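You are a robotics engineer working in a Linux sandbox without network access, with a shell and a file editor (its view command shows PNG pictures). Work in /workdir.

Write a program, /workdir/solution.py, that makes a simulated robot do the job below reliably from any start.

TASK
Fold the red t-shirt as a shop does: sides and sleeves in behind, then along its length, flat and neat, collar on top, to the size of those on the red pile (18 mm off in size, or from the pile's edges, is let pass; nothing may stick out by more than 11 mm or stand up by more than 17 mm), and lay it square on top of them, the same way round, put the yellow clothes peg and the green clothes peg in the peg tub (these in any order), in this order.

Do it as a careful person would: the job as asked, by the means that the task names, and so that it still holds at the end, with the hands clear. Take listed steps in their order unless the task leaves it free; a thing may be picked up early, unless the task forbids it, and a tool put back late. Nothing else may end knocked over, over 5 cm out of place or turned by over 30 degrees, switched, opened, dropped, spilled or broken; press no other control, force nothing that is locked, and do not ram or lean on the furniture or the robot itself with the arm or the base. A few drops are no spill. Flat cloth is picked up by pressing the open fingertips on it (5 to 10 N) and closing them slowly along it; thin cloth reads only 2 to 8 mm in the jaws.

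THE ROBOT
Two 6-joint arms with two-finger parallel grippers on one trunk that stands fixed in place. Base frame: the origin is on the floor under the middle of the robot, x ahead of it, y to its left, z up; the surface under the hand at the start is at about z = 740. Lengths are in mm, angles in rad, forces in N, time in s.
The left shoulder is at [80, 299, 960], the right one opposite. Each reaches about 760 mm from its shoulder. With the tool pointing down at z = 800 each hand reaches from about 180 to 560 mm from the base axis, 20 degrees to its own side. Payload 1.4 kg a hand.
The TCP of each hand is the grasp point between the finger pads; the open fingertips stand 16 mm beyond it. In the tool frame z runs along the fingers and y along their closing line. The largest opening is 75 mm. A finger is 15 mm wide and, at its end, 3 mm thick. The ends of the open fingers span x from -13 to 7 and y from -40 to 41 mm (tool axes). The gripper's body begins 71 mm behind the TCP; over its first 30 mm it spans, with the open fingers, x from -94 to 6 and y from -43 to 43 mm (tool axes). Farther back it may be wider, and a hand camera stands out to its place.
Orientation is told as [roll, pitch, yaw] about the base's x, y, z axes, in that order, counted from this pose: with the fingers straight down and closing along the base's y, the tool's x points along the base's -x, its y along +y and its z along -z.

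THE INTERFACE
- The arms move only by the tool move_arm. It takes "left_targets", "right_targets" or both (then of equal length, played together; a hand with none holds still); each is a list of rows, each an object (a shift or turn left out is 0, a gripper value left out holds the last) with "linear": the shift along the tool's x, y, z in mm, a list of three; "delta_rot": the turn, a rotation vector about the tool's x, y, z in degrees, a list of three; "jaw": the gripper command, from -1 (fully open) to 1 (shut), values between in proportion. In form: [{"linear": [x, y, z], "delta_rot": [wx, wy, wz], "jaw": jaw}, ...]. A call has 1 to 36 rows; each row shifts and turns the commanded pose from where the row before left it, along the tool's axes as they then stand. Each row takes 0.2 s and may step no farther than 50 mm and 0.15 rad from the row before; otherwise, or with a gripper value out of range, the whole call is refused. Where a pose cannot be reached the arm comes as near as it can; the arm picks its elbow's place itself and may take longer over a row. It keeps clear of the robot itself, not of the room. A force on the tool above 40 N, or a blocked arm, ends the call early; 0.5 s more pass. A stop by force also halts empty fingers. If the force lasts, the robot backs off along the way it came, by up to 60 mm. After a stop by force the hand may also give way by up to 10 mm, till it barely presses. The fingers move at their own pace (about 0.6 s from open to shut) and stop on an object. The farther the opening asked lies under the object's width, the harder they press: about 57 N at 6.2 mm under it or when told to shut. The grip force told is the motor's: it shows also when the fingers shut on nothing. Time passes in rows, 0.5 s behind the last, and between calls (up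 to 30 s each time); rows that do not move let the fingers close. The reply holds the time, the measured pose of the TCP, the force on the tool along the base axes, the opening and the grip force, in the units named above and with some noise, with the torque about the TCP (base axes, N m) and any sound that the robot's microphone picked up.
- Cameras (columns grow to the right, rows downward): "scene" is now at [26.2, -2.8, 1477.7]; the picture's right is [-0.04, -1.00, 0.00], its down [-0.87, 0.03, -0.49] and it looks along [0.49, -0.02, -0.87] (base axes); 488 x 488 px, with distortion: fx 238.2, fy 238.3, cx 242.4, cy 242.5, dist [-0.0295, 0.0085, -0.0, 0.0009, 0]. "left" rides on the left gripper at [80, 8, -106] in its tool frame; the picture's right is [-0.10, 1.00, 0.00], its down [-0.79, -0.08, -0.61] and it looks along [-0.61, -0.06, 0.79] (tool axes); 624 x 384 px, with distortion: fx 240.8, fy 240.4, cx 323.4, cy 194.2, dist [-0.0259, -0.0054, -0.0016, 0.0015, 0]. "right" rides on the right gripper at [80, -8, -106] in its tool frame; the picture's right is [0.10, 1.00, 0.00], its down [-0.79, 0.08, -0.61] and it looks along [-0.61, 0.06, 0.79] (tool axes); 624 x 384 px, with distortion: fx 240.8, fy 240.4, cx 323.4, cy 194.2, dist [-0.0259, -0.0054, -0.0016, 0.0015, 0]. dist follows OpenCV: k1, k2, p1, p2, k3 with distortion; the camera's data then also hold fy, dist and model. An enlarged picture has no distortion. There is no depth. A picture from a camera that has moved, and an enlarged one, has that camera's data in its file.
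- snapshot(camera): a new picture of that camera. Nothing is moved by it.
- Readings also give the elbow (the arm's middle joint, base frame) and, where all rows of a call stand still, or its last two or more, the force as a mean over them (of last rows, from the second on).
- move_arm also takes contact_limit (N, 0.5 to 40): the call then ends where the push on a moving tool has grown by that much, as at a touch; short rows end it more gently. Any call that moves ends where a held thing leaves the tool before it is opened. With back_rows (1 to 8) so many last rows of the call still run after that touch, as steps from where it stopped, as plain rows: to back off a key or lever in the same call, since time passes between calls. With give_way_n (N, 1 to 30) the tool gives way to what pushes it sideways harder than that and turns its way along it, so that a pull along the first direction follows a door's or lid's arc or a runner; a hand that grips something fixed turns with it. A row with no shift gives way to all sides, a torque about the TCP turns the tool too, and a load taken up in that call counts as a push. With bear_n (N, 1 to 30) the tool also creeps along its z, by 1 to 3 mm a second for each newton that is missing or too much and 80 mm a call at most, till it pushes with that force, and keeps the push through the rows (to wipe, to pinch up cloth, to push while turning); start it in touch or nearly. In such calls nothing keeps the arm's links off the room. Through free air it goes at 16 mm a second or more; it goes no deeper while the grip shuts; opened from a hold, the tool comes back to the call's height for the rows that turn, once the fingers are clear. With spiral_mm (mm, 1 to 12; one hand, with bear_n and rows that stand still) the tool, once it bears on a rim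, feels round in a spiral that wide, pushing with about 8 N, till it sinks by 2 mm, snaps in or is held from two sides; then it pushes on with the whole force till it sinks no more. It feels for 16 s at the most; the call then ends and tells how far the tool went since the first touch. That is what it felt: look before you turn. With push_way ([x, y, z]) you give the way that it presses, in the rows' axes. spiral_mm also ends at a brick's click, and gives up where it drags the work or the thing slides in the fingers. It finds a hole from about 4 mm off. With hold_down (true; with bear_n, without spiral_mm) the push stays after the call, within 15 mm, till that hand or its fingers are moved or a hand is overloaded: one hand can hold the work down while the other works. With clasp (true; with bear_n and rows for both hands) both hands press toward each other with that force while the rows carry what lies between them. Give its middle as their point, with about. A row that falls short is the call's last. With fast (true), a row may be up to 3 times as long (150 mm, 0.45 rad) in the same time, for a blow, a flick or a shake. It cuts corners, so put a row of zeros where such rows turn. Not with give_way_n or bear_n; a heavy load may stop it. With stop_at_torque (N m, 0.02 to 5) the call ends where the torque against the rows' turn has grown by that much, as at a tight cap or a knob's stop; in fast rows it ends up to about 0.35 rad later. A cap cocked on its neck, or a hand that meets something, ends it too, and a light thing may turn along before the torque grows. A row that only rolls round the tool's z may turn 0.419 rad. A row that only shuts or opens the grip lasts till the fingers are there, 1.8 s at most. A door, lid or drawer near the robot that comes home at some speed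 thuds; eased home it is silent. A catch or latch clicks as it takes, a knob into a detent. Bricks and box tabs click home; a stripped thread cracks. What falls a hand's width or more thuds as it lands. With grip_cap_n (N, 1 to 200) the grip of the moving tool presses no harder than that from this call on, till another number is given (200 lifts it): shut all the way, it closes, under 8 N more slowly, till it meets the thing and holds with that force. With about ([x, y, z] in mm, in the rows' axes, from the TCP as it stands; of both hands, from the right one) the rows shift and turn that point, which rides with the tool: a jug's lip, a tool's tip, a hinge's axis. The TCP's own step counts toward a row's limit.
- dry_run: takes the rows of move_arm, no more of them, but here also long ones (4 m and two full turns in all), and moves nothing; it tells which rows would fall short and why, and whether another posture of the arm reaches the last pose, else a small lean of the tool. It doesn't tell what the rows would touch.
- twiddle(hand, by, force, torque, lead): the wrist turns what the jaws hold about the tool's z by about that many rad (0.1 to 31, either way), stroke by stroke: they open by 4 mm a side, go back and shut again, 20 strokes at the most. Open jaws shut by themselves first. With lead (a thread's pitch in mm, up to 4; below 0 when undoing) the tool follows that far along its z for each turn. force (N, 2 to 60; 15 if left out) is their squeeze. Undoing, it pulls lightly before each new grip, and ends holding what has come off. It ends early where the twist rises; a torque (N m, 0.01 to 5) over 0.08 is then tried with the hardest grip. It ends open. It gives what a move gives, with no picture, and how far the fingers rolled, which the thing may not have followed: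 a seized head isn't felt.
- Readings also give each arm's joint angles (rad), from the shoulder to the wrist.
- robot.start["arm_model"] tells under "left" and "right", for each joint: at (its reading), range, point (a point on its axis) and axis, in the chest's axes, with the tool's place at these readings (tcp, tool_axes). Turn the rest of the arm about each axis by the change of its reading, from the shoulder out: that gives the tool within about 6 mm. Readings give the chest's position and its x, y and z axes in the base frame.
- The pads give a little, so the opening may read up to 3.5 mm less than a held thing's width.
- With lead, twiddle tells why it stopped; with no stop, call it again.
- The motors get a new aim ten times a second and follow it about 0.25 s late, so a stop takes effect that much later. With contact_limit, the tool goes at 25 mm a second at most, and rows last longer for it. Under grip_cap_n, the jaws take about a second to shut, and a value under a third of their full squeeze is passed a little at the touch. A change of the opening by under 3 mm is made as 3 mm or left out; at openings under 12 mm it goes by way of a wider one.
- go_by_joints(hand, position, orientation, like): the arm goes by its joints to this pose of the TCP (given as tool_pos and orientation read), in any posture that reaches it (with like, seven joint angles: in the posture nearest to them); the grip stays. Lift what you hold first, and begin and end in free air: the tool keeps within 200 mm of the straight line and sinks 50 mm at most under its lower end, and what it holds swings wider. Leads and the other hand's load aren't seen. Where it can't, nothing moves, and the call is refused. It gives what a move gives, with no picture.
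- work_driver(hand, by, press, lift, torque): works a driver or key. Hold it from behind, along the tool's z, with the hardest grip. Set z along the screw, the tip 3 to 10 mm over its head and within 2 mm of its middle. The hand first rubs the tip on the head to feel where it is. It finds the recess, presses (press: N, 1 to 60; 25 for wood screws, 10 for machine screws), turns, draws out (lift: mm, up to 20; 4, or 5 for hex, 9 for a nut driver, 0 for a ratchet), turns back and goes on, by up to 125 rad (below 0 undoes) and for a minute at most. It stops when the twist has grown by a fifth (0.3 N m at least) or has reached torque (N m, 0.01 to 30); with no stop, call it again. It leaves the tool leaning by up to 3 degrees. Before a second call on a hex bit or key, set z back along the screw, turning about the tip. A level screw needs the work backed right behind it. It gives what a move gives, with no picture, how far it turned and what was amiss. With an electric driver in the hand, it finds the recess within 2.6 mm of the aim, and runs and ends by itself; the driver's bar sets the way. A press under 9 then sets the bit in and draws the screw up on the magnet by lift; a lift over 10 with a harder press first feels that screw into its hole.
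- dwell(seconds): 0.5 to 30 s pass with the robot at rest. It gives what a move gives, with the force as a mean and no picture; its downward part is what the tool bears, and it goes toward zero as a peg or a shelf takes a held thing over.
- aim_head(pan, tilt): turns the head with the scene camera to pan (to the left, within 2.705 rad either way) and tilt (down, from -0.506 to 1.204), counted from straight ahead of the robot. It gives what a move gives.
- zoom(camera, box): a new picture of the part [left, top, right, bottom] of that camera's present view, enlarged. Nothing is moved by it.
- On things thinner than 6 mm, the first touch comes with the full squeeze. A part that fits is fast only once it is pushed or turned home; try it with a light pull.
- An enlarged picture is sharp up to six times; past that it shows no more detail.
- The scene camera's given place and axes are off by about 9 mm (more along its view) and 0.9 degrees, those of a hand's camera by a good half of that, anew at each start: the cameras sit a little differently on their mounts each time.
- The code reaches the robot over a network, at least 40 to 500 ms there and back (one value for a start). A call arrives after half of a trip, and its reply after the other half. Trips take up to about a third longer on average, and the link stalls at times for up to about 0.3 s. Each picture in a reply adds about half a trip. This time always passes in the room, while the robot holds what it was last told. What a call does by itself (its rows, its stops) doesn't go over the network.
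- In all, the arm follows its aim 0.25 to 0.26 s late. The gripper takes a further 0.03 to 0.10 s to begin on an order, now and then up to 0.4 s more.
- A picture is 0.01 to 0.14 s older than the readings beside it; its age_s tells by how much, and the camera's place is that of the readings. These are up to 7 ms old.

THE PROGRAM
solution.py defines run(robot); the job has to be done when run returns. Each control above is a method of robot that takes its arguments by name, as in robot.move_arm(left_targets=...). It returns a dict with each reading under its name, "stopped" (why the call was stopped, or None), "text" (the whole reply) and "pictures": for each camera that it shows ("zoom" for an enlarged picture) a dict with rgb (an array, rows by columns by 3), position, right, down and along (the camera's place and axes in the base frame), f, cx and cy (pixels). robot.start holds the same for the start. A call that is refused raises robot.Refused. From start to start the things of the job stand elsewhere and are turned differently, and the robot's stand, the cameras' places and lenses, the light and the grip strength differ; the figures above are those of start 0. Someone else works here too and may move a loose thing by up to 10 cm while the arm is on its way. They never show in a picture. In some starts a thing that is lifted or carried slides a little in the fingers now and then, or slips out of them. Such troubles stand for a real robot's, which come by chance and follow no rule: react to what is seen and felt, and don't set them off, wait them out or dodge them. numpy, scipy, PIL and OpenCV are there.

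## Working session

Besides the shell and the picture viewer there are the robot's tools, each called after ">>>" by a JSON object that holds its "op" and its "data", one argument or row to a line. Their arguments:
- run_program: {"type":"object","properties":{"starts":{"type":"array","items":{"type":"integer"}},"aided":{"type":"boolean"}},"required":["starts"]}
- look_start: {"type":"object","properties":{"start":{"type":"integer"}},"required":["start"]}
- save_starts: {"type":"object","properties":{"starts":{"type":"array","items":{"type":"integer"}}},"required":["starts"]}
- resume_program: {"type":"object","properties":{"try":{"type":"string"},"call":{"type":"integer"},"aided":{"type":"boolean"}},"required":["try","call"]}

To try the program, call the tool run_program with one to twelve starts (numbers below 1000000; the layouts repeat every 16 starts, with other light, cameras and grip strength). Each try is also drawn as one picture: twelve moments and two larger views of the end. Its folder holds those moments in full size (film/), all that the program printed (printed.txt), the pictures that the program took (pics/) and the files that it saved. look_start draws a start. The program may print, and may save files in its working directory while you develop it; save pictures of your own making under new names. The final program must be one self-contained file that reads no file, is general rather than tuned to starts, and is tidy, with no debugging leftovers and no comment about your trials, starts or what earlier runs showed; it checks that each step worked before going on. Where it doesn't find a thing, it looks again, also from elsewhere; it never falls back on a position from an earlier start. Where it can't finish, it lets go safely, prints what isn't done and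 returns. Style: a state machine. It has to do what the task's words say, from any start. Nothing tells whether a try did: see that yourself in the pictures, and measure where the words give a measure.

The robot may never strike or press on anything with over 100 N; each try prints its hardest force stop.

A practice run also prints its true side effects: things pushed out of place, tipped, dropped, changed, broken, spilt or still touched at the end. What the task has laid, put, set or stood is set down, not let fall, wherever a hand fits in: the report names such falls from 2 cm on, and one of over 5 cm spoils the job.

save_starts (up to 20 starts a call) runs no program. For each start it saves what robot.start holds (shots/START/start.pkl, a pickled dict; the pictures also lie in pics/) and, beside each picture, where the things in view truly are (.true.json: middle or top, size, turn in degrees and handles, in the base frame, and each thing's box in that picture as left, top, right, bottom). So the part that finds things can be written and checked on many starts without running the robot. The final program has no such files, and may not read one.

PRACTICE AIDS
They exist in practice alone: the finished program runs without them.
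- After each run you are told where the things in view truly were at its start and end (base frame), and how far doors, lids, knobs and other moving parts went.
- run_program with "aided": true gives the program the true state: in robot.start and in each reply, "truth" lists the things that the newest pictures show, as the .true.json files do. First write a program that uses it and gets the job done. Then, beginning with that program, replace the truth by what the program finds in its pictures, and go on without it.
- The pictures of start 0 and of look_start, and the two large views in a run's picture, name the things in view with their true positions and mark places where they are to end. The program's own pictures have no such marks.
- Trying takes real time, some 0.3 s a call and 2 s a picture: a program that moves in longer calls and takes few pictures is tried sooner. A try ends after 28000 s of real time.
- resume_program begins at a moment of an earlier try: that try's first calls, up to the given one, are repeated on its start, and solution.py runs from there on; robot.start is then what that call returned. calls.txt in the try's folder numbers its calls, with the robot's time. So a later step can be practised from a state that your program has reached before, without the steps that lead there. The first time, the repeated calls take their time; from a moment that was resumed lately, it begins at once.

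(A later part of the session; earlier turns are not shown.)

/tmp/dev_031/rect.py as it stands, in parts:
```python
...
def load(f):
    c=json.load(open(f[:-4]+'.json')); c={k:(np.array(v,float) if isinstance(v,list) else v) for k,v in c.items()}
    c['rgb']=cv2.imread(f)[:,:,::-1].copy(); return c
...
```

```bash
cd /workdir; for s in 2 10; do echo "== $s"; grep -n -B8 -A12 'TROUBLE' runs/037_start$s/log.txt | cut -c1-330; done; ls runs/037_start2; cat runs/037_start2/printed.txt
```

```text
== 2
87-  #125 t=174.4 move_arm 4  r:w75.0 F[-2.5, 1.9, 8.4]  
88-PROBE flat y [ 445. -544.] nominal 5.1 [(15.7, 1.1), (11.4, 0.3), (6.2, 3.4), (5.0, 8.4)]
89-  #127 t=177.3 move_arm 8  r:w75.0 F[1.1, 0.3, 0.1]  
90-  #129 t=185.2 move_arm 32  r:w75.0 F[0.4, 0.3, -0.7]  
91-  #131 t=188.1 move_arm 8  r:w75.0 F[-1.5, 0.0, -0.6]  
92-  #133 t=190.2 move_arm 4  r:w75.0 F[1.0, -0.1, 0.7]  
93-  #135 t=192.4 move_arm 4  r:w75.0 F[0.8, 1.0, 0.5]  
94-  #137 t=194.2 move_arm 4  r:w75.0 F[-0.1, 1.0, 2.6] stopped in row 3 (right hand): the force on the tool passed its limit at 40 N (the readings are from after the stop); the commanded pose is now the measured one stops so far: 1, the hardest at 40 N | stopped in row 3 (right hand): the force on the tool passed its limit at 4
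95:TROUBLE test_drags stopped in row 3 (right hand): the force on the tool passed its limit at 40 N (the readings are from after the stop); the commanded pose is now the measured one
96-right': [q + arm.give(q, -f * UP)] * 2}); out.append((round(arm.pose()[0][2] - TABLE, 1), arm.force[2]))
97-    ~~~~~~~~^^^^^^^^^^^^^^^^^^^^^^^^^^^^^^^^^^^^^^^^^^^
98-  File "solution.py", line 383, in run
99-    reply = self.send(commands, {s: list(w) + [w[-1]] * 2 for s, w in (widths or {}).items()}, **options)
100-  File "solution.py", line 372, in send
101-    raise Trouble(reply["stopped"] or "a hand could not go all the way")
102-<run_path>.Trouble: stopped in row 3 (right hand): the force on the tool passed its limit at 40 N (the readings are from after the stop); the commanded pose is now the measured one
103-
104-  #138 t=194.2 snapshot  {'camera': 'scene'}   
105-  #139 t=196.3 dwell  {'seconds': 0.6} l:w75.0 F[0.8, -0.4, -0.2] r:w75.0 F[-0.2, -0.5, 0.4]  stops so far: 1, the hardest at 40 N
106-  #140 t=197.6 move_arm 1 {'grip_cap_n': 200} l:w45.0 F[0.3, 0.5, -1.2] r:w45.0 F[-0.4, 0.3, 0.2]  stops so far: 1, the hardest at 40 N
107-  #142 t=200.6 move_arm 8  l:w45.0 F[0.1, 0.4, -0.1] r:w45.0 F[0.5, 0.5, -0.2]  stops so far: 1, the hardest at 40 N
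== 10
66-  #87 t=102.7 move_arm 28  r:w75.0 F[-0.6, 0.9, 0.0]  
67-PROBE flat y barred
68-  #89 t=104.2 move_arm 3  r:w75.0 F[0.3, 0.6, -0.1]  
69-  #91 t=111.0 move_arm 29  r:w75.0 F[-0.7, -0.5, 0.7]  
70-  #93 t=113.3 move_arm 7  r:w75.0 F[-2.4, 0.7, -0.3]  
71-  #95 t=115.0 move_arm 4  r:w75.0 F[0.5, -0.3, 0.3]  
72-  #97 t=116.7 move_arm 4  r:w75.0 F[-0.2, -0.1, 1.1]  
73-  #99 t=118.0 move_arm 4  r:w75.0 F[-1.1, 0.9, 0.9] stopped in row 3 (right hand): the force on the tool passed its limit at 40 N (the readings are from after the stop); the commanded pose is now the measured one stops so far: 1, the hardest at 40 N | stopped in row 3 (right hand): the force on the tool passed its limit at 40
74:TROUBLE test_drags stopped in row 3 (right hand): the force on the tool passed its limit at 40 N (the readings are from after the stop); the commanded pose is now the measured one
75-right': [q + arm.give(q, -f * UP)] * 2}); out.append((round(arm.pose()[0][2] - TABLE, 1), arm.force[2]))
76-    ~~~~~~~~^^^^^^^^^^^^^^^^^^^^^^^^^^^^^^^^^^^^^^^^^^^
77-  File "solution.py", line 383, in run
78-    reply = self.send(commands, {s: list(w) + [w[-1]] * 2 for s, w in (widths or {}).items()}, **options)
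79-  File "solution.py", line 372, in send
80-    raise Trouble(reply["stopped"] or "a hand could not go all the way")
81-<run_path>.Trouble: stopped in row 3 (right hand): the force on the tool passed its limit at 40 N (the readings are from after the stop); the commanded pose is now the measured one
82-
83-  #100 t=118.0 snapshot  {'camera': 'scene'}   
84-  #101 t=119.7 dwell  {'seconds': 0.6} l:w75.0 F[-0.4, -0.3, -0.6] r:w75.0 F[-1.2, 0.3, 0.1]  stops so far: 1, the hardest at 40 N
85-  #102 t=121.0 move_arm 1 {'grip_cap_n': 200} l:w44.9 F[0.6, -0.7, 0.0] r:w44.9 F[-1.6, 0.2, -0.1]  stops so far: 1, the hardest at 40 N
86-  #104 t=123.4 move_arm 8  l:w44.9 F[0.3, 1.1, -0.1] r:w44.9 F[1.0, 0.2, 1.0]  stops so far: 1, the hardest at 40 N
calls.txt
film
film.png
log.txt
pics
printed.txt
solution.py
state_calibrate.pkl
state_end.pkl
state_return_pile.pkl
state_survey.pkl
state_test_drags.pkl
trouble_test_drags.jpg
trouble_test_drags.pkl
v01_spread_shirt.jpg
v01_spread_shirt.pkl
v02_pile.jpg
v02_pile.pkl
v03_pile.jpg
v03_pile.pkl
test_drags: stopped in row 3 (right hand): the force on the tool passed its limit at 40 N (the readings are from after the stop); the commanded pose is now the me
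t 217.4 undone ['shirt', 'green', 'yellow']
```

```bash
cd /workdir; for s in 3 4 5 6 7 9 11 12 13 14; do echo "== $s"; grep -E '^(seen v[0-9]+_pile|shove|shoved|right at)' runs/037_start$s/log.txt | cut -c1-220; done
```

```text
== 3
seen v02_pile scene [ 418.9 -648.2] 1.9 ERR [-0.3 -0.8] 0.2 [([403.0, -647.0], -89.0), ([401.0, -655.0], -91.0)]
seen v03_pile scene [ 352.3 -652. ] 4.7 ERR [-0.9  0.3] -0.0 [([337.0, -651.0], -86.0), ([339.0, -656.0], -88.0)]
shove -0.6 [ 352.3 -652. ] turned 0 ahead 67 5 5 to [ 418.9 -648.2] 1.9
right at [ 199.3 -653.4  751.5] err [-0.6  0.8 -4.7] w 75.1 tool z [ 62.3   5.8 -78. ]
shoved [-70.2  -9.9  -4.9] [-18.5  -0.2  12.9] [ 1.6 13.2 -9.1]
seen v04_pile scene [ 380.1 -651.8] 3.6 ERR [-0.2  0. ] -0.1 [([364.0, -651.0], -87.0), ([350.0, -658.0], -90.0)]
shove -0.6 [ 380.1 -651.8] turned 0 ahead 39 3 3 to [ 419.  -649.6] 1.9
right at [ 226.6 -664.4  753.8] err [-2.1  3.6 -2.3] w 74.7 tool z [ 62.4   5.  -78. ]
shoved [8.  0.8 2.4] [ 0.  -1.2 -0.4] [-0.1 -1.5  1.3]
seen v05_pile scene [ 443.9 -638.3] 11.5 ERR [-0.5 -1.2] -0.3 [([428.0, -637.0], -79.0), ([419.0, -641.0], -82.0)]
shove barred
== 4
seen v02_pile scene [ 352.3 -729.4] -2.8 ERR [-0.2 -0.6] 0.6 [([370.0, -723.0], -92.0), ([367.0, -733.0], -95.0)]
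seen v03_pile scene [ 344.4 -602.3] -3.1 ERR [-0.1 -0.7] 0.3 [([359.0, -596.0], -92.0), ([354.0, -630.0], -95.0)]
shove -0.6 [ 344.4 -602.3] turned 274 ahead 127 9 9 to [ 352.2 -729.3] -2.8
right at [ 315.1 -462.5  753.9] err [-6.   2.6 -2.1] w 75.1 tool z [  0.5 -62.2 -78.3]
shoved [ 0.5 -9.4  7.6] [ 0.5  0.8 -0.1] [-2.5 -0.3 -0.7]
seen v04_pile scene [ 387.3 -732.8] -3.0 ERR [-0.  -1.1] 0.4 [([405.0, -725.0], -92.0), ([395.0, -729.0], -95.0)]
shove barred
== 5
seen v02_pile scene [ 469.2 -690.9] -20.9 ERR [ 1.  -0.6] -0.3 [([457.0, -684.0], -110.0), ([452.0, -689.0], -113.0)]
seen v03_pile scene [ 348.5 -704.3] -18.9 ERR [ 1.9 -2. ] -1.4 [([336.0, -697.0], -107.0), ([365.0, -693.0], -111.0)]
shove -0.6 [ 348.5 -704.3] turned 0 ahead 109 8 8 to [ 453.3 -733.7] -16.3
right at [ 194.8 -676.8  751.6] err [-1.3  3.1 -4.4] w 75.0 tool z [ 59.2 -20.1 -78. ]
shoved [11.  -6.3  8.3] [0.4 0.6 1. ] [-1.9 -2.   1.1]
seen v04_pile scene [ 471.3 -719.2] -11.3 ERR [ 0.6 -2. ] 0.3 [([460.0, -711.0], -101.0), ([460.0, -705.0], -105.0)]
shove barred
== 6
seen v02_pile scene [ 429.3 -670.5] 1.3 ERR [-1.  -1.5] 0.3 [([436.0, -666.0], -89.0), ([434.0, -674.0], -91.0)]
seen v03_pile scene [ 350.4 -671.8] 4.9 ERR [-0.9 -0.8] -0.1 [([357.0, -668.0], -85.0), ([360.0, -673.0], -88.0)]
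shove 0.4 [ 350.4 -671.8] turned 0 ahead 79 6 6 to [ 429.2 -669.1] 1.3
right at [ 193.9 -654.6  752.7] err [-2.7  3.8 -3.4] w 75.0 tool z [ 38.4   3.8 -92.2]
shoved [6.9 2.7 1.3] [ 0.6 -0.8 -0.5] [ 0.1 -1.1  0.7]
seen v04_pile scene [ 437.5 -680.3] 11.2 ERR [-1.2 -2.2] 0.2 [([444.0, -675.0], -79.0), ([448.0, -676.0], -81.0)]
== 7
seen v02_pile scene [ 354.7 -582.6] -10.9 ERR [0.3 0.1] -0.0 [([347.0, -588.0], -102.0), ([343.0, -601.0], -105.0)]
seen v03_pile scene [ 353.  -520.8] -11.0 ERR [ 0.8 -0. ] -0.1 [([346.0, -526.0], -102.0), ([342.0, -542.0], -104.0)]
shove 0.4 [ 353.  -520.8] turned 274 ahead 61 5 5 to [ 347.3 -581.7] -10.9
right at [ 338.6 -380.9  755.3] err [-4.   0.3 -0.9] w 75.1 tool z [ -5.5 -38.4 -92.2]
shoved [-2.1 -7.2  5. ] [ 0.4  0.1 -0.1] [-1.6  0.5 -0.4]
seen v04_pile scene [ 381.4 -586.7] -16.8 ERR [0.8 0.7] 0.1 [([373.0, -593.0], -108.0), ([366.0, -598.0], -108.0)]
shove barred
== 9
seen v02_pile scene [ 368.6 -466. ] 14.0 ERR [-0.5 -0.2] -0.4 [([362.0, -474.0], -77.0), ([365.0, -475.0], -80.0)]
seen v03_pile scene [ 368.7 -410.7] 14.8 ERR [-1.   0.3] 0.4 [([364.0, -419.0], -77.0), ([366.0, -426.0], -79.0)]
shove 0.4 [ 368.7 -410.7] turned 274 ahead 52 4 4 to [ 384.6 -460.6] 14.0
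right at [ 343.8 -272.2  752.3] err [-4.8 -0.1 -3.8] w 75.0 tool z [ 11.5 -36.8 -92.3]
shoved [ 0.8 -4.6  4.1] [-1.1  0.8  1.9] [-1.2 -0.7 -0.7]
seen v04_pile scene [ 360.1 -465.9] 18.5 ERR [-1.3 -0.6] 0.1 [([354.0, -473.0], -73.0), ([358.0, -466.0], -76.0)]
== 11
seen v02_pile scene [ 493.7 -654. ] 7.8 ERR [ 0.2 -1.2] 0.0 [([483.0, -656.0], -83.0), ([486.0, -659.0], -86.0)]
seen v03_pile scene [ 349.8 -656.4] 10.9 ERR [-0.8 -1.4] 0.2 [([340.0, -656.0], -80.0), ([345.0, -657.0], -82.0)]
shove 0.4 [ 349.8 -656.4] turned 0 ahead 142 10 10 to [ 491.3 -641.4] 5.5
right at [ 192.1 -656.5  751.9] err [-3.4  2.7 -4.2] w 75.0 tool z [ 38.1   8.3 -92.1]
shoved [6.  1.6 7. ] [-1.2  1.2  0.5] [-0.1 -1.7  0.5]
seen v04_pile scene [ 498.5 -666.8] 11.3 ERR [-0.4 -1.9] -0.5 [([488.0, -668.0], -79.0), ([490.0, -669.0], -82.0)]
== 12
seen v02_pile scene [ 609.9 -599.3] -10.4 ERR [ 0.5 -1.1] 0.1 [([593.0, -609.0], -102.0), ([589.0, -622.0], -104.0)]
seen v03_pile scene [ 350.  -604.7] -6.2 ERR [-0.6 -0.7] 0.2 [([334.0, -608.0], -98.0), ([331.0, -623.0], -100.0)]
shove -0.6 [ 350.  -604.7] turned 0 ahead 256 18 18 to [ 606.1 -605.3] -5.8
right at [ 193.2 -609.6  752.9] err [-2.8  4.7 -3.3] w 74.9 tool z [ 61.9  -6.3 -78.3]
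shoved [17.1 -3.6 13.4] [0.4 0.  1. ] [-1.5 -3.6  1.3]
seen v04_pile scene [ 620.3 -576.1] -1.6 ERR [ 0.4 -1.3] -0.1 [([604.0, -586.0], -93.0), ([544.0, -597.0], -93.0)]
shove barred
== 13
seen v02_pile scene [ 386.1 -602.7] -9.9 ERR [-0.1 -0.4] 0.4 [([397.0, -600.0], -100.0), ([393.0, -614.0], -102.0)]
seen v03_pile scene [ 346.  -596.3] -6.0 ERR [-0.3 -0.3] 0.3 [([357.0, -594.0], -96.0), ([355.0, -607.0], -98.0)]
shove barred
seen v04_pile scene [ 346.  -596.3] -5.9 ERR [-0.4 -0.3] 0.4 [([357.0, -594.0], -96.0), ([355.0, -607.0], -98.0)]
shove barred
== 14
seen v02_pile scene [ 355.1 -510.6] 5.7 ERR [-0.  -0.4] -0.5 [([362.0, -510.0], -84.0), ([365.0, -514.0], -87.0)]
seen v03_pile scene [ 350.4 -461.5] 5.7 ERR [-0.5 -0.2] -0.5 [([358.0, -461.0], -84.0), ([360.0, -472.0], -87.0)]
shove 0.4 [ 350.4 -461.5] turned 274 ahead 49 4 4 to [ 358.  -510.1] 5.7
right at [ 349.2 -321.2  754.7] err [-2.7  0.3 -1.3] w 75.0 tool z [  5.9 -38.4 -92.2]
shoved [-2.5 -3.8  2.3] [-2.2  1.   1.6] [-1.2 -0.1 -0.8]
seen v04_pile scene [ 341.3 -505.9] 8.0 ERR [ 0.2 -0.7] -0.2 [([348.0, -505.0], -82.0), ([355.0, -503.0], -85.0)]
```

```bash
cd /workdir; for d in runs/036_start*; do echo "== $d"; sed -n '/===== take_middle/,$p' $d/log.txt | grep -E '^(seen v[0-9]+_pile|shove|shoved|TROUBLE|REL|TOP)' | cut -c1-200; grep -E '^seen v[0-9]+_pile' $d/log.txt | sed -n '1p' | cut -c1-200; done; python3 - <<'E'
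import pickle
s=pickle.load(open('/workdir/shots/0/start.pkl','rb'))
print(s['arm_model']['right']['range'])
E
```

```text
== runs/036_start100
TOP laid 818.0
REL laid centre [-9, 9, 795] corners [[109, -65, 810], [109, 105, 801], [-109, 107, 799], [-114, -92, 807]] own [[74, 38, 783], [99, -23, 793], [33, 40, 809], [38, -49, 804]]
shove 0.4 [ 365.5 -356.5] quarter -1 ahead 373 283 slant -0.03 offset 8
shoved [-0.1 -4.9  2.8] [ 0.4 -0.5 -1.1] [-1.  -0.9 -0.9]
seen v12_pile scene [ 369.  -634.9] -5.3 ERR [0.  0.1] -1.1 [([379.0, -629.0], -93.0), ([378.0, -638.0], -95.0)]
shove -0.7 [ 369.  -634.9] quarter -1 ahead 95 95 slant -0.05 offset -2
shoved [ 2.2 -8.8  9.4] [1.  1.3 2.6] [-2.1 -0.9 -1.2]
seen v13_pile scene None  [([373.0, -724.0], -95.0), ([373.0, -725.0], -95.0)]
seen v14_pile hand [ 351.4 -743.1] -6.7 ERR [ -8.1 -14.3] -0.5 [([373.0, -724.0], -95.0), ([373.0, -725.0], -95.0)]
shove barred
TOP end 818.0
REL end centre [-9, 3, 795] corners [[107, 102, 801], [-110, 100, 798], [-114, -98, 806], [109, -70, 809]] own [[74, 33, 784], [100, -28, 793], [32, 35, 809], [39, -55, 804]]
seen v02_pile scene [ 357.7 -729.3] -2.6 ERR [-0.3 -0.5] 0.6 [([370.0, -723.0], -92.0), ([367.0, -733.0], -95.0)]
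== runs/036_start79
TOP laid 818.0
REL laid centre [-3, 9, 795] corners [[124, -72, 803], [103, 119, 791], [-104, 114, 809], [-105, -92, 797]] own [[110, 60, 791], [104, -8, 788], [45, 11, 795], [44, -22, 803]]
shove 0.4 [ 346.  -326.7] quarter -1 ahead 172 172 slant 0.12 offset -15
shoved [-2.5 -3.5 -0.1] [-0.2  1.2 -0.7] [-0.5  0.  -0.6]
seen v12_pile scene [ 355.1 -493.5] -1.6 ERR [ 1.1 -4.4] 0.4 [([361.0, -484.0], -92.0), ([363.0, -492.0], -92.0)]
shove barred
TOP end 818.0
REL end centre [-2, 6, 795] corners [[126, -75, 803], [102, 117, 792], [-105, 109, 809], [-104, -96, 796]] own [[110, 59, 791], [104, -11, 788], [46, 8, 795], [45, -25, 803]]
seen v02_pile scene [ 376.8 -497.1] 3.7 ERR [ 0.6 -1.1] -0.3 [([383.0, -491.0], -86.0), ([384.0, -497.0], -89.0)]
== runs/036_start85
TOP laid 819.0
REL laid centre [-5, -1, 795] corners [[111, -100, 792], [107, 103, 799], [-105, 93, 809], [-111, -90, 794]] own [[114, 48, 796], [102, -32, 792], [59, 0, 797], [32, -44, 809]]
shove 0.4 [ 348.7 -361.5] quarter -1 ahead 301 301 slant 0.55 offset -37
shoved [ 5.3 -4.9  1.7] [ 0.1  0.3 -0.7] [-0.9 -1.9 -0. ]
seen v16_pile scene None  [([313.0, -592.0], -132.0), ([309.0, -594.0], -133.0)]
seen v17_pile hand None  [([313.0, -592.0], -132.0), ([309.0, -594.0], -133.0)]
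seen v18_pile scene None  [([313.0, -592.0], -132.0), ([309.0, -594.0], -133.0)]
seen v19_pile hand None  [([313.0, -592.0], -132.0), ([309.0, -594.0], -133.0)]
seen v20_pile scene None  [([313.0, -592.0], -132.0), ([309.0, -594.0], -133.0)]
seen v21_pile hand None  [([313.0, -592.0], -132.0), ([309.0, -594.0], -133.0)]
TROUBLE return_pile the pile is not to be seen
TOP end 818.0
REL end centre [-5, -8, 795] corners [[108, 93, 799], [-102, 88, 807], [-113, -95, 793], [110, -110, 794]] own [[115, 38, 796], [102, -41, 792], [58, -8, 796], [31, -53, 808]]
seen v02_pile scene [ 472.1 -686.6] -20.6 ERR [-0.3  1.5] -0.6 [([457.0, -684.0], -110.0), ([452.0, -689.0], -113.0)]
== runs/036_start86
TOP laid 822.0
REL laid centre [-9, 0, 794] corners [[68, -111, 796], [135, 69, 788], [-105, 110, 811], [-112, -97, 804]] own [[124, 29, 787], [112, -43, 795], [52, 4, 789], [15, -38, 799]]
shove 0.4 [ 346.  -325.5] quarter -1 ahead 348 348 slant 0.19 offset -19
shoved [ 1.1 -5.1  2.9] [-0.1  1.7 -0.3] [-1.1 -0.7 -0.7]
seen v11_pile scene [ 361.4 -672.7] -7.4 ERR [ -3.9 -10.5] -2.3 [([374.0, -660.0], -95.0), ([371.0, -671.0], -95.0)]
shove 0.4 [ 361.4 -672.7] quarter 0 ahead 64 64 slant 0.09 offset -40
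shoved [5.7 3.3 0.5] [ 0.6 -1.2 -0.2] [-0.  -0.3  0.9]
seen v12_pile scene [ 428.9 -682.2] -0.6 ERR [-3.4 -9.4] -1.6 [([440.0, -670.0], -89.0), ([440.0, -676.0], -89.0)]
shove barred
TOP end 822.0
REL end centre [-10, -10, 794] corners [[137, 55, 788], [-102, 102, 811], [-116, -105, 804], [64, -124, 796]] own [[125, 13, 789], [109, -58, 795], [52, -9, 789], [13, -49, 799]]
seen v02_pile scene [ 426.1 -670.4] 1.2 ERR [-2.1 -1.7] 0.2 [([436.0, -666.0], -89.0), ([434.0, -674.0], -91.0)]
== runs/036_start88
TOP laid 819.0
REL laid centre [-7, 2, 795] corners [[111, -99, 795], [105, 103, 782], [-103, 104, 808], [-116, -100, 802]] own [[83, 26, 789], [91, -8, 796], [38, 31, 803], [34, -34, 797]]
shove 0.4 [ 350.1 -329.7] quarter -1 ahead 93 93 slant 0.02 offset 4
shoved [-5.9 -2.7 -3.1] [ 0.1  0.6 -0.7] [-0.8  0.6 -0.4]
seen v12_pile scene [ 349.2 -413.7] -3.1 ERR [-1.  -2.7] -0.8 [([355.0, -408.0], -92.0), ([355.0, -418.0], -93.0)]
shove 0.4 [ 349.2 -413.7] quarter -1 ahead 9 9 slant 0.55 offset -72
shoved [-0.1 -3.6 -0.7] [ 1.   0.5 -1.5] [-1.2 -0.3  0. ]
seen v13_pile scene [ 349.3 -414.5] -3.2 ERR [-0.8 -2.5] -0.9 [([355.0, -409.0], -92.0), ([355.0, -419.0], -93.0)]
shove 0.4 [ 349.3 -414.5] quarter -1 ahead 8 8 slant 0.55 offset -72
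shoved [-0.8 -4.3  0.2] [-0.6 -0.3  0.3] [-1.4 -0.6  0.1]
seen v14_pile scene [ 349.5 -415.2] -3.2 ERR [-0.6 -3.1] -0.9 [([355.0, -409.0], -92.0), ([355.0, -419.0], -93.0)]
TOP end 819.0
REL end centre [-6, 0, 795] corners [[106, 101, 782], [-103, 100, 809], [-116, -103, 801], [112, -102, 795]] own [[83, 23, 789], [91, -12, 796], [38, 27, 803], [34, -38, 797]]
seen v02_pile scene [ 355.7 -422.9] 1.5 ERR [-0.5  0.2] -0.2 [([361.0, -420.0], -88.0), ([359.0, -427.0], -91.0)]
== runs/036_start91
TOP laid 819.0
REL laid centre [-8, 1, 795] corners [[105, -96, 797], [110, 100, 781], [-105, 113, 802], [-118, -83, 803]] own [[96, 12, 786], [90, -18, 794], [54, -5, 804], [27, -52, 812]]
shove 0.4 [ 349.9 -315.8] quarter -1 ahead 349 291 slant 0.3 offset -36
shoved [ 5.6 -2.5  3.4] [ 2.1  0.6 -0.7] [-0.8 -1.6 -0.5]
seen v13_pile scene [ 381.  -604.4] -3.2 ERR [ 0.2 -7.2] -1.6 [([377.0, -599.0], -92.0), ([373.0, -608.0], -93.0)]
TROUBLE return_pile stopped in row 7 (right hand): the force on the tool passed its limit at 40 N (the readings are from after the stop); the commanded pose is now the measured one
shove -0.7 [ 381.  -604.4] quarter 0 ahead 105 105 slant -0.51 offset 34
TROUBLE return_pile stopped in row 7 (right hand): the force on the tool passed its limit at 43 N (the readings are from after the stop); the commanded pose is now the measured one
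seen v02_pile scene [ 487.6 -653.9] 7.4 ERR [ 0.1 -0.5] 0.0 [([483.0, -656.0], -83.0), ([486.0, -659.0], -86.0)]
== runs/036_start92
TOP laid 821.0
REL laid centre [-8, 3, 795] corners [[104, -91, 802], [108, 98, 790], [-108, 106, 800], [-113, -85, 811]] own [[99, 25, 790], [110, -41, 786], [46, 11, 793], [36, -43, 811]]
shove barred
TROUBLE return_pile the pile is not back in its place
shove barred
TROUBLE return_pile the pile is not back in its place
seen v02_pile scene [ 607.5 -600.1] -10.4 ERR [-0.1 -0.4] 0.1 [([593.0, -609.0], -102.0), ([589.0, -622.0], -104.0)]
== runs/036_start93
TOP laid 828.0
REL laid centre [-2, 6, 798] corners [[115, -88, 793], [122, 97, 790], [-93, 108, 801], [-101, -82, 819]] own [[105, 41, 788], [113, -34, 786], [48, 0, 805], [57, -24, 812]]
shove 0.4 [ 351.9 -318.5] quarter -1 ahead 283 283 slant 0.2 offset -8
shoved [ 2.9 -5.2  3.5] [-1.1  0.8  0.6] [-0.7 -0.9 -0.6]
seen v13_pile scene [ 340.1 -597.9] -18.2 ERR [  3.1 -10.1] -3.1 [([347.0, -584.0], -105.0), ([344.0, -594.0], -106.0)]
shove -0.7 [ 340.1 -597.9] quarter 0 ahead 50 50 slant 0.12 offset -43
TROUBLE return_pile stopped in row 6 (right hand): the force on the tool passed its limit at 40 N (the readings are from after the stop); the commanded pose is now the measured one
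shove -0.7 [ 340.1 -597.9] quarter 0 ahead 50 50 slant 0.12 offset -43
TROUBLE return_pile stopped in row 7 (right hand): the force on the tool passed its limit at 44 N (the readings are from after the stop); the commanded pose is now the measured one
seen v02_pile scene [ 389.6 -603.9] -9.7 ERR [ 0.  -0.5] 0.4 [([397.0, -600.0], -100.0), ([393.0, -614.0], -102.0)]
== runs/036_start96
TOP laid 815.0
REL laid centre [-10, 0, 794] corners [[114, -84, 801], [92, 113, 786], [-120, 91, 804], [-109, -107, 800]] own [[92, 40, 785], [99, -19, 789], [62, -24, 795], [28, -50, 805]]
shove 0.4 [ 353.8 -325. ] quarter -1 ahead 214 214 slant -0.03 offset 13
shoved [-0.3 -3.  -0.9] [1.  0.8 0.1] [-0.6 -0.1 -0.5]
seen v12_pile scene [ 345.3 -531.4] -8.9 ERR [-0.5 -3.6] -1.9 [([359.0, -514.0], -95.0), ([357.0, -526.0], -97.0)]
TOP end 814.0
REL end centre [-9, -4, 794] corners [[96, 107, 787], [-116, 90, 803], [-112, -108, 799], [111, -92, 801]] own [[94, 31, 785], [99, -26, 789], [61, -31, 795], [27, -56, 805]]
seen v02_pile scene [ 349.2 -539.1] -2.9 ERR [-0.6 -0.1] 0.2 [([363.0, -525.0], -91.0), ([360.0, -534.0], -93.0)]
== runs/036_start97
TOP laid 820.0
REL laid centre [-12, -3, 794] corners [[99, -103, 791], [121, 85, 791], [-107, 95, 811], [-124, -87, 809]] own [[119, 42, 792], [102, -37, 792], [35, 19, 789], [10, -59, 803]]
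shove 0.4 [ 347.9 -319.9] quarter -1 ahead 263 263 slant -0.03 offset 1
shoved [-2.4 -5.3  0.9] [ 0.5  0.8 -0.1] [-0.9 -0.5 -0.7]
seen v12_pile scene [ 367.  -580.7] 1.3 ERR [ 0.6 -7.4] -0.6 [([364.0, -577.0], -89.0), ([363.0, -585.0], -90.0)]
TOP end 820.0
REL end centre [-12, -11, 794] corners [[98, -113, 787], [121, 77, 791], [-106, 89, 811], [-119, -99, 806]] own [[120, 34, 792], [101, -47, 791], [35, 11, 789], [9, -66, 803]]
seen v02_pile scene [ 360.3 -582.4] 5.9 ERR [-0.  -0.9] 0.1 [([358.0, -585.0], -85.0), ([360.0, -590.0], -88.0)]
== runs/036_start98
TOP laid 818.0
REL laid centre [-9, 0, 795] corners [[105, -77, 802], [95, 106, 804], [-117, 98, 806], [-113, -99, 797]] own [[90, 39, 787], [110, -37, 788], [46, -24, 790], [33, -47, 811]]
shove 0.4 [ 350.7 -316.8] quarter -1 ahead 379 365 slant 0.22 offset -19
shoved [ 2.1 -4.   3.4] [-2.1  0.4 -0.1] [-0.8 -1.3 -0.5]
seen v13_pile scene [ 365.5 -674.2] -14.1 ERR [-1.4 -9.6] -2.8 [([376.0, -655.0], -100.0), ([371.0, -670.0], -101.0)]
shove -0.7 [ 365.5 -674.2] quarter 0 ahead 83 83 slant -0.1 offset -16
TROUBLE return_pile stopped in row 4 (right hand): the force on the tool passed its limit at 40 N (the readings are from after the stop); the commanded pose is now the measured one
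shove -0.7 [ 365.5 -674.2] quarter 0 ahead 83 83 slant -0.1 offset -16
TROUBLE return_pile stopped in row 8 (right hand): the force on the tool passed its limit at 40 N (the readings are from after the stop); the commanded pose is now the measured one
seen v02_pile scene [ 447.  -693.4] -1.3 ERR [-0.2 -1.6] 0.0 [([455.0, -680.0], -90.0), ([453.0, -689.0], -93.0)]
== runs/036_start99
TOP laid 819.0
REL laid centre [-10, 7, 794] corners [[109, -87, 804], [96, 119, 785], [-107, 108, 805], [-110, -93, 802]] own [[104, 48, 794], [99, -23, 788], [52, -10, 799], [27, -22, 801]]
shove 0.4 [ 353.  -323.9] quarter -1 ahead 326 326 slant 0.14 offset -13
shoved [ 4.5 -6.5  3.6] [ 0.2  0.4 -0.9] [-1.1 -1.2 -0.9]
seen v13_pile scene [ 367.7 -643.3] -5.6 ERR [-0.2 -2.8] -2.8 [([358.0, -641.0], -93.0), ([355.0, -650.0], -95.0)]
shove -0.7 [ 367.7 -643.3] quarter 0 ahead 45 45 slant -0.07 offset -20
shoved [-65.1  18.1   2.4] [-18.2   8.3  19.7] [ 7.4 11.8 -8.8]
seen v14_pile scene [ 367.5 -643.5] -5.7 ERR [-0.4 -3. ] -2.9 [([358.0, -641.0], -93.0), ([355.0, -650.0], -95.0)]
shove -0.7 [ 367.5 -643.5] quarter 0 ahead 46 46 slant -0.06 offset -21
shoved [-63.6  15.8   3.7] [-17.8   7.1  19.3] [ 7.2 11.5 -8.6]
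seen v15_pile scene [ 367.4 -643.6] -5.7 ERR [-0.5 -3.1] -3.0 [([358.0, -641.0], -93.0), ([355.0, -650.0], -95.0)]
shove -0.7 [ 367.4 -643.6] quarter 0 ahead 46 46 slant -0.06 offset -21
shoved [-62.5  15.7   4.1] [-18.1   8.   19.1] [ 7.1 11.4 -8.8]
seen v16_pile scene [ 367.4 -643.6] -5.7 ERR [-0.5 -3.2] -2.9 [([358.0, -641.0], -93.0), ([355.0, -650.0], -95.0)]
shove -0.7 [ 367.4 -643.6] quarter 0 ahead 46 46 slant -0.06 offset -21
shoved [-63.5  16.6   3.5] [-17.2   6.9  19.3] [ 7.2 11.7 -8.7]
seen v17_pile scene [ 367.3 -643.7] -5.7 ERR [-0.6 -3.2] -2.9 [([358.0, -641.0], -93.0), ([355.0, -650.0], -95.0)]
TROUBLE return_pile the pile is not back in its place
shove -0.7 [ 367.3 -643.7] quarter 0 ahead 46 46 slant -0.06 offset -21
shoved [-63.5  15.7   3.5] [-17.9   8.7  18.5] [ 7.1 11.7 -8.9]
seen v18_pile scene [ 367.3 -643.6] -5.7 ERR [-0.6 -3.2] -2.9 [([358.0, -641.0], -93.0), ([355.0, -650.0], -95.0)]
shove -0.7 [ 367.3 -643.6] quarter 0 ahead 46 46 slant -0.06 offset -21
shoved [-62.7  15.1   4.2] [-16.3   6.7  20.4] [ 7.2 11.5 -8.7]
seen v19_pile scene [ 367.3 -643.7] -5.7 ERR [-0.6 -3.2] -3.0 [([358.0, -641.0], -93.0), ([355.0, -650.0], -95.0)]
shove -0.7 [ 367.3 -643.7] quarter 0 ahead 46 46 slant -0.05 offset -22
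shoved [-64.4  16.5   3.2] [-17.3   4.9  17.4] [ 7.5 12.1 -8.8]
seen v20_pile scene [ 367.3 -643.8] -5.7 ERR [-0.6 -3.3] -3.0 [([358.0, -641.0], -93.0), ([355.0, -650.0], -95.0)]
shove -0.7 [ 367.3 -643.8] quarter 0 ahead 46 46 slant -0.05 offset -22
shoved [-63.1  15.4   3.7] [-17.6   8.8  17.6] [ 6.8 11.6 -8.5]
seen v21_pile scene [ 367.3 -643.7] -5.7 ERR [-0.6 -3.2] -3.0 [([358.0, -641.0], -93.0), ([355.0, -650.0], -95.0)]
shove -0.7 [ 367.3 -643.7] quarter 0 ahead 46 46 slant -0.05 offset -22
shoved [-64.6  15.7   3.3] [-17.4   6.8  18.6] [ 6.9 11.8 -8.6]
seen v22_pile scene [ 367.3 -643.7] -5.8 ERR [-0.6 -3.2] -3.0 [([358.0, -641.0], -93.0), ([355.0, -650.0], -95.0)]
TROUBLE return_pile the pile is not back in its place
seen v02_pile scene [ 412.9 -648. ] 1.5 ERR [-0.2 -1.6] 0.3 [([403.0, -647.0], -89.0), ([401.0, -655.0], -91.0)]
[[-2.58309, 3.01942], [-1.53589, 2.05949], [0.0, 0.0], [0.03491, 3.05433], [-1.53589, 1.53589], [0.03491, 3.10669], [-2.05949, 2.05949]]
```

```bash
cd /workdir; grep -n -A42 '^def shove' dev/old/v036/f3_hands.py
```

```text
237:def shove(body, start, end):
238-    """Pushes the pile toward a frame with the right hand's open fingertips, set low against one of its sides.
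239-
240-    The push is kept nearly square to that side, and goes as far as the wrist allows. Returns where the pile is left.
241-    """
242-    arm, spin = body.arms["right"], wrap(end.angle - start.angle)
243-    quarter = round(bearing(Frame(start.origin, start.angle + spin / 2).local(end.origin)) / (np.pi / 2))
244-    depth, breadth = np.roll(PILE, quarter)
245-    mean = Frame(start.origin, start.angle + spin / 2 + quarter * np.pi / 2)
246-    ahead, aside = mean.local(end.origin)
247-    slant, curve = np.clip(aside / ahead, -0.55, 0.55), np.clip(spin / ahead, -1 / 600, 1 / 600)
248-    offset = np.clip(-slant * depth / 2 - curve * 130 ** 2, 50 - breadth / 2, breadth / 2 - 50)
249-    push = at(PUSH_FORCE * unit(np.dot([1, slant], mean.axes)), 0)
250-
251-    def pile(gone):
252-        return Frame(mean.world([gone, slant * gone]), start.angle + curve * gone)
253-
254-    def pose(hand, gone, gap=0.0, height=0.0):
255-        face = Frame(pile(gone).origin, pile(gone).angle + quarter * np.pi / 2)
256-        return at(face.world([-depth / 2 - 6 - gap, offset]), TABLE + 10 + height), spun(hand, face.angle)
257-
258-    def stretch(hand):
259-        marks = np.linspace(0, ahead, int(ahead / 15) + 2)
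260-        return list(takewhile(lambda gone: arm.solve(pose(hand, gone), 0.05) is not None, marks))
261-
262-    for hand in sorted(PUSHERS, key=lambda hand: -len(stretch(hand))):
263-        marks = stretch(hand)
264-        if len(marks) < 2:
265-            break
266-        angles = [arm.reach(pose(hand, gone), 0.05) for gone in marks]
267-        try:
268-            body.travel({"right": pose(hand, 0, 28, 125)}, {"right": OPEN})
269-            body.follow({"right": [pose(hand, 0, 28, height) for height in (90, 60, 36, 19, 8, 2)]})
270-            log('shove', hand[2, 0].round(1), start.origin, 'quarter', quarter, 'ahead', round(ahead), round(marks[-1]), 'slant', round(slant, 2), 'offset', round(offset)); err(body, "right")  # DEV
271-            body.run({"right": [arm.reach(pose(hand, 0, gap), 0.3) for gap in (18, 8)]
272-                      + [q + arm.give(q, push) for q in angles]})
273-        except Barred:
274-            log('barred')  # DEV
275-            body.travel({"right": (at(arm.goal()[0], TABLE + 135), arm.goal()[1])})
276-            continue
277-        log('shoved', arm.pose()[0] - pose(hand, marks[-1])[0], arm.force, np.degrees(turn_vector(arm.pose()[1] @ pose(hand, marks[-1])[1].T)))  # DEV
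278-        body.follow({"right": [pose(hand, marks[-1], *back) for back in ((8, 1), (20, 5), (28, 25), (28, 70), (28, 125))]})
279-        return pile(marks[-1])
```

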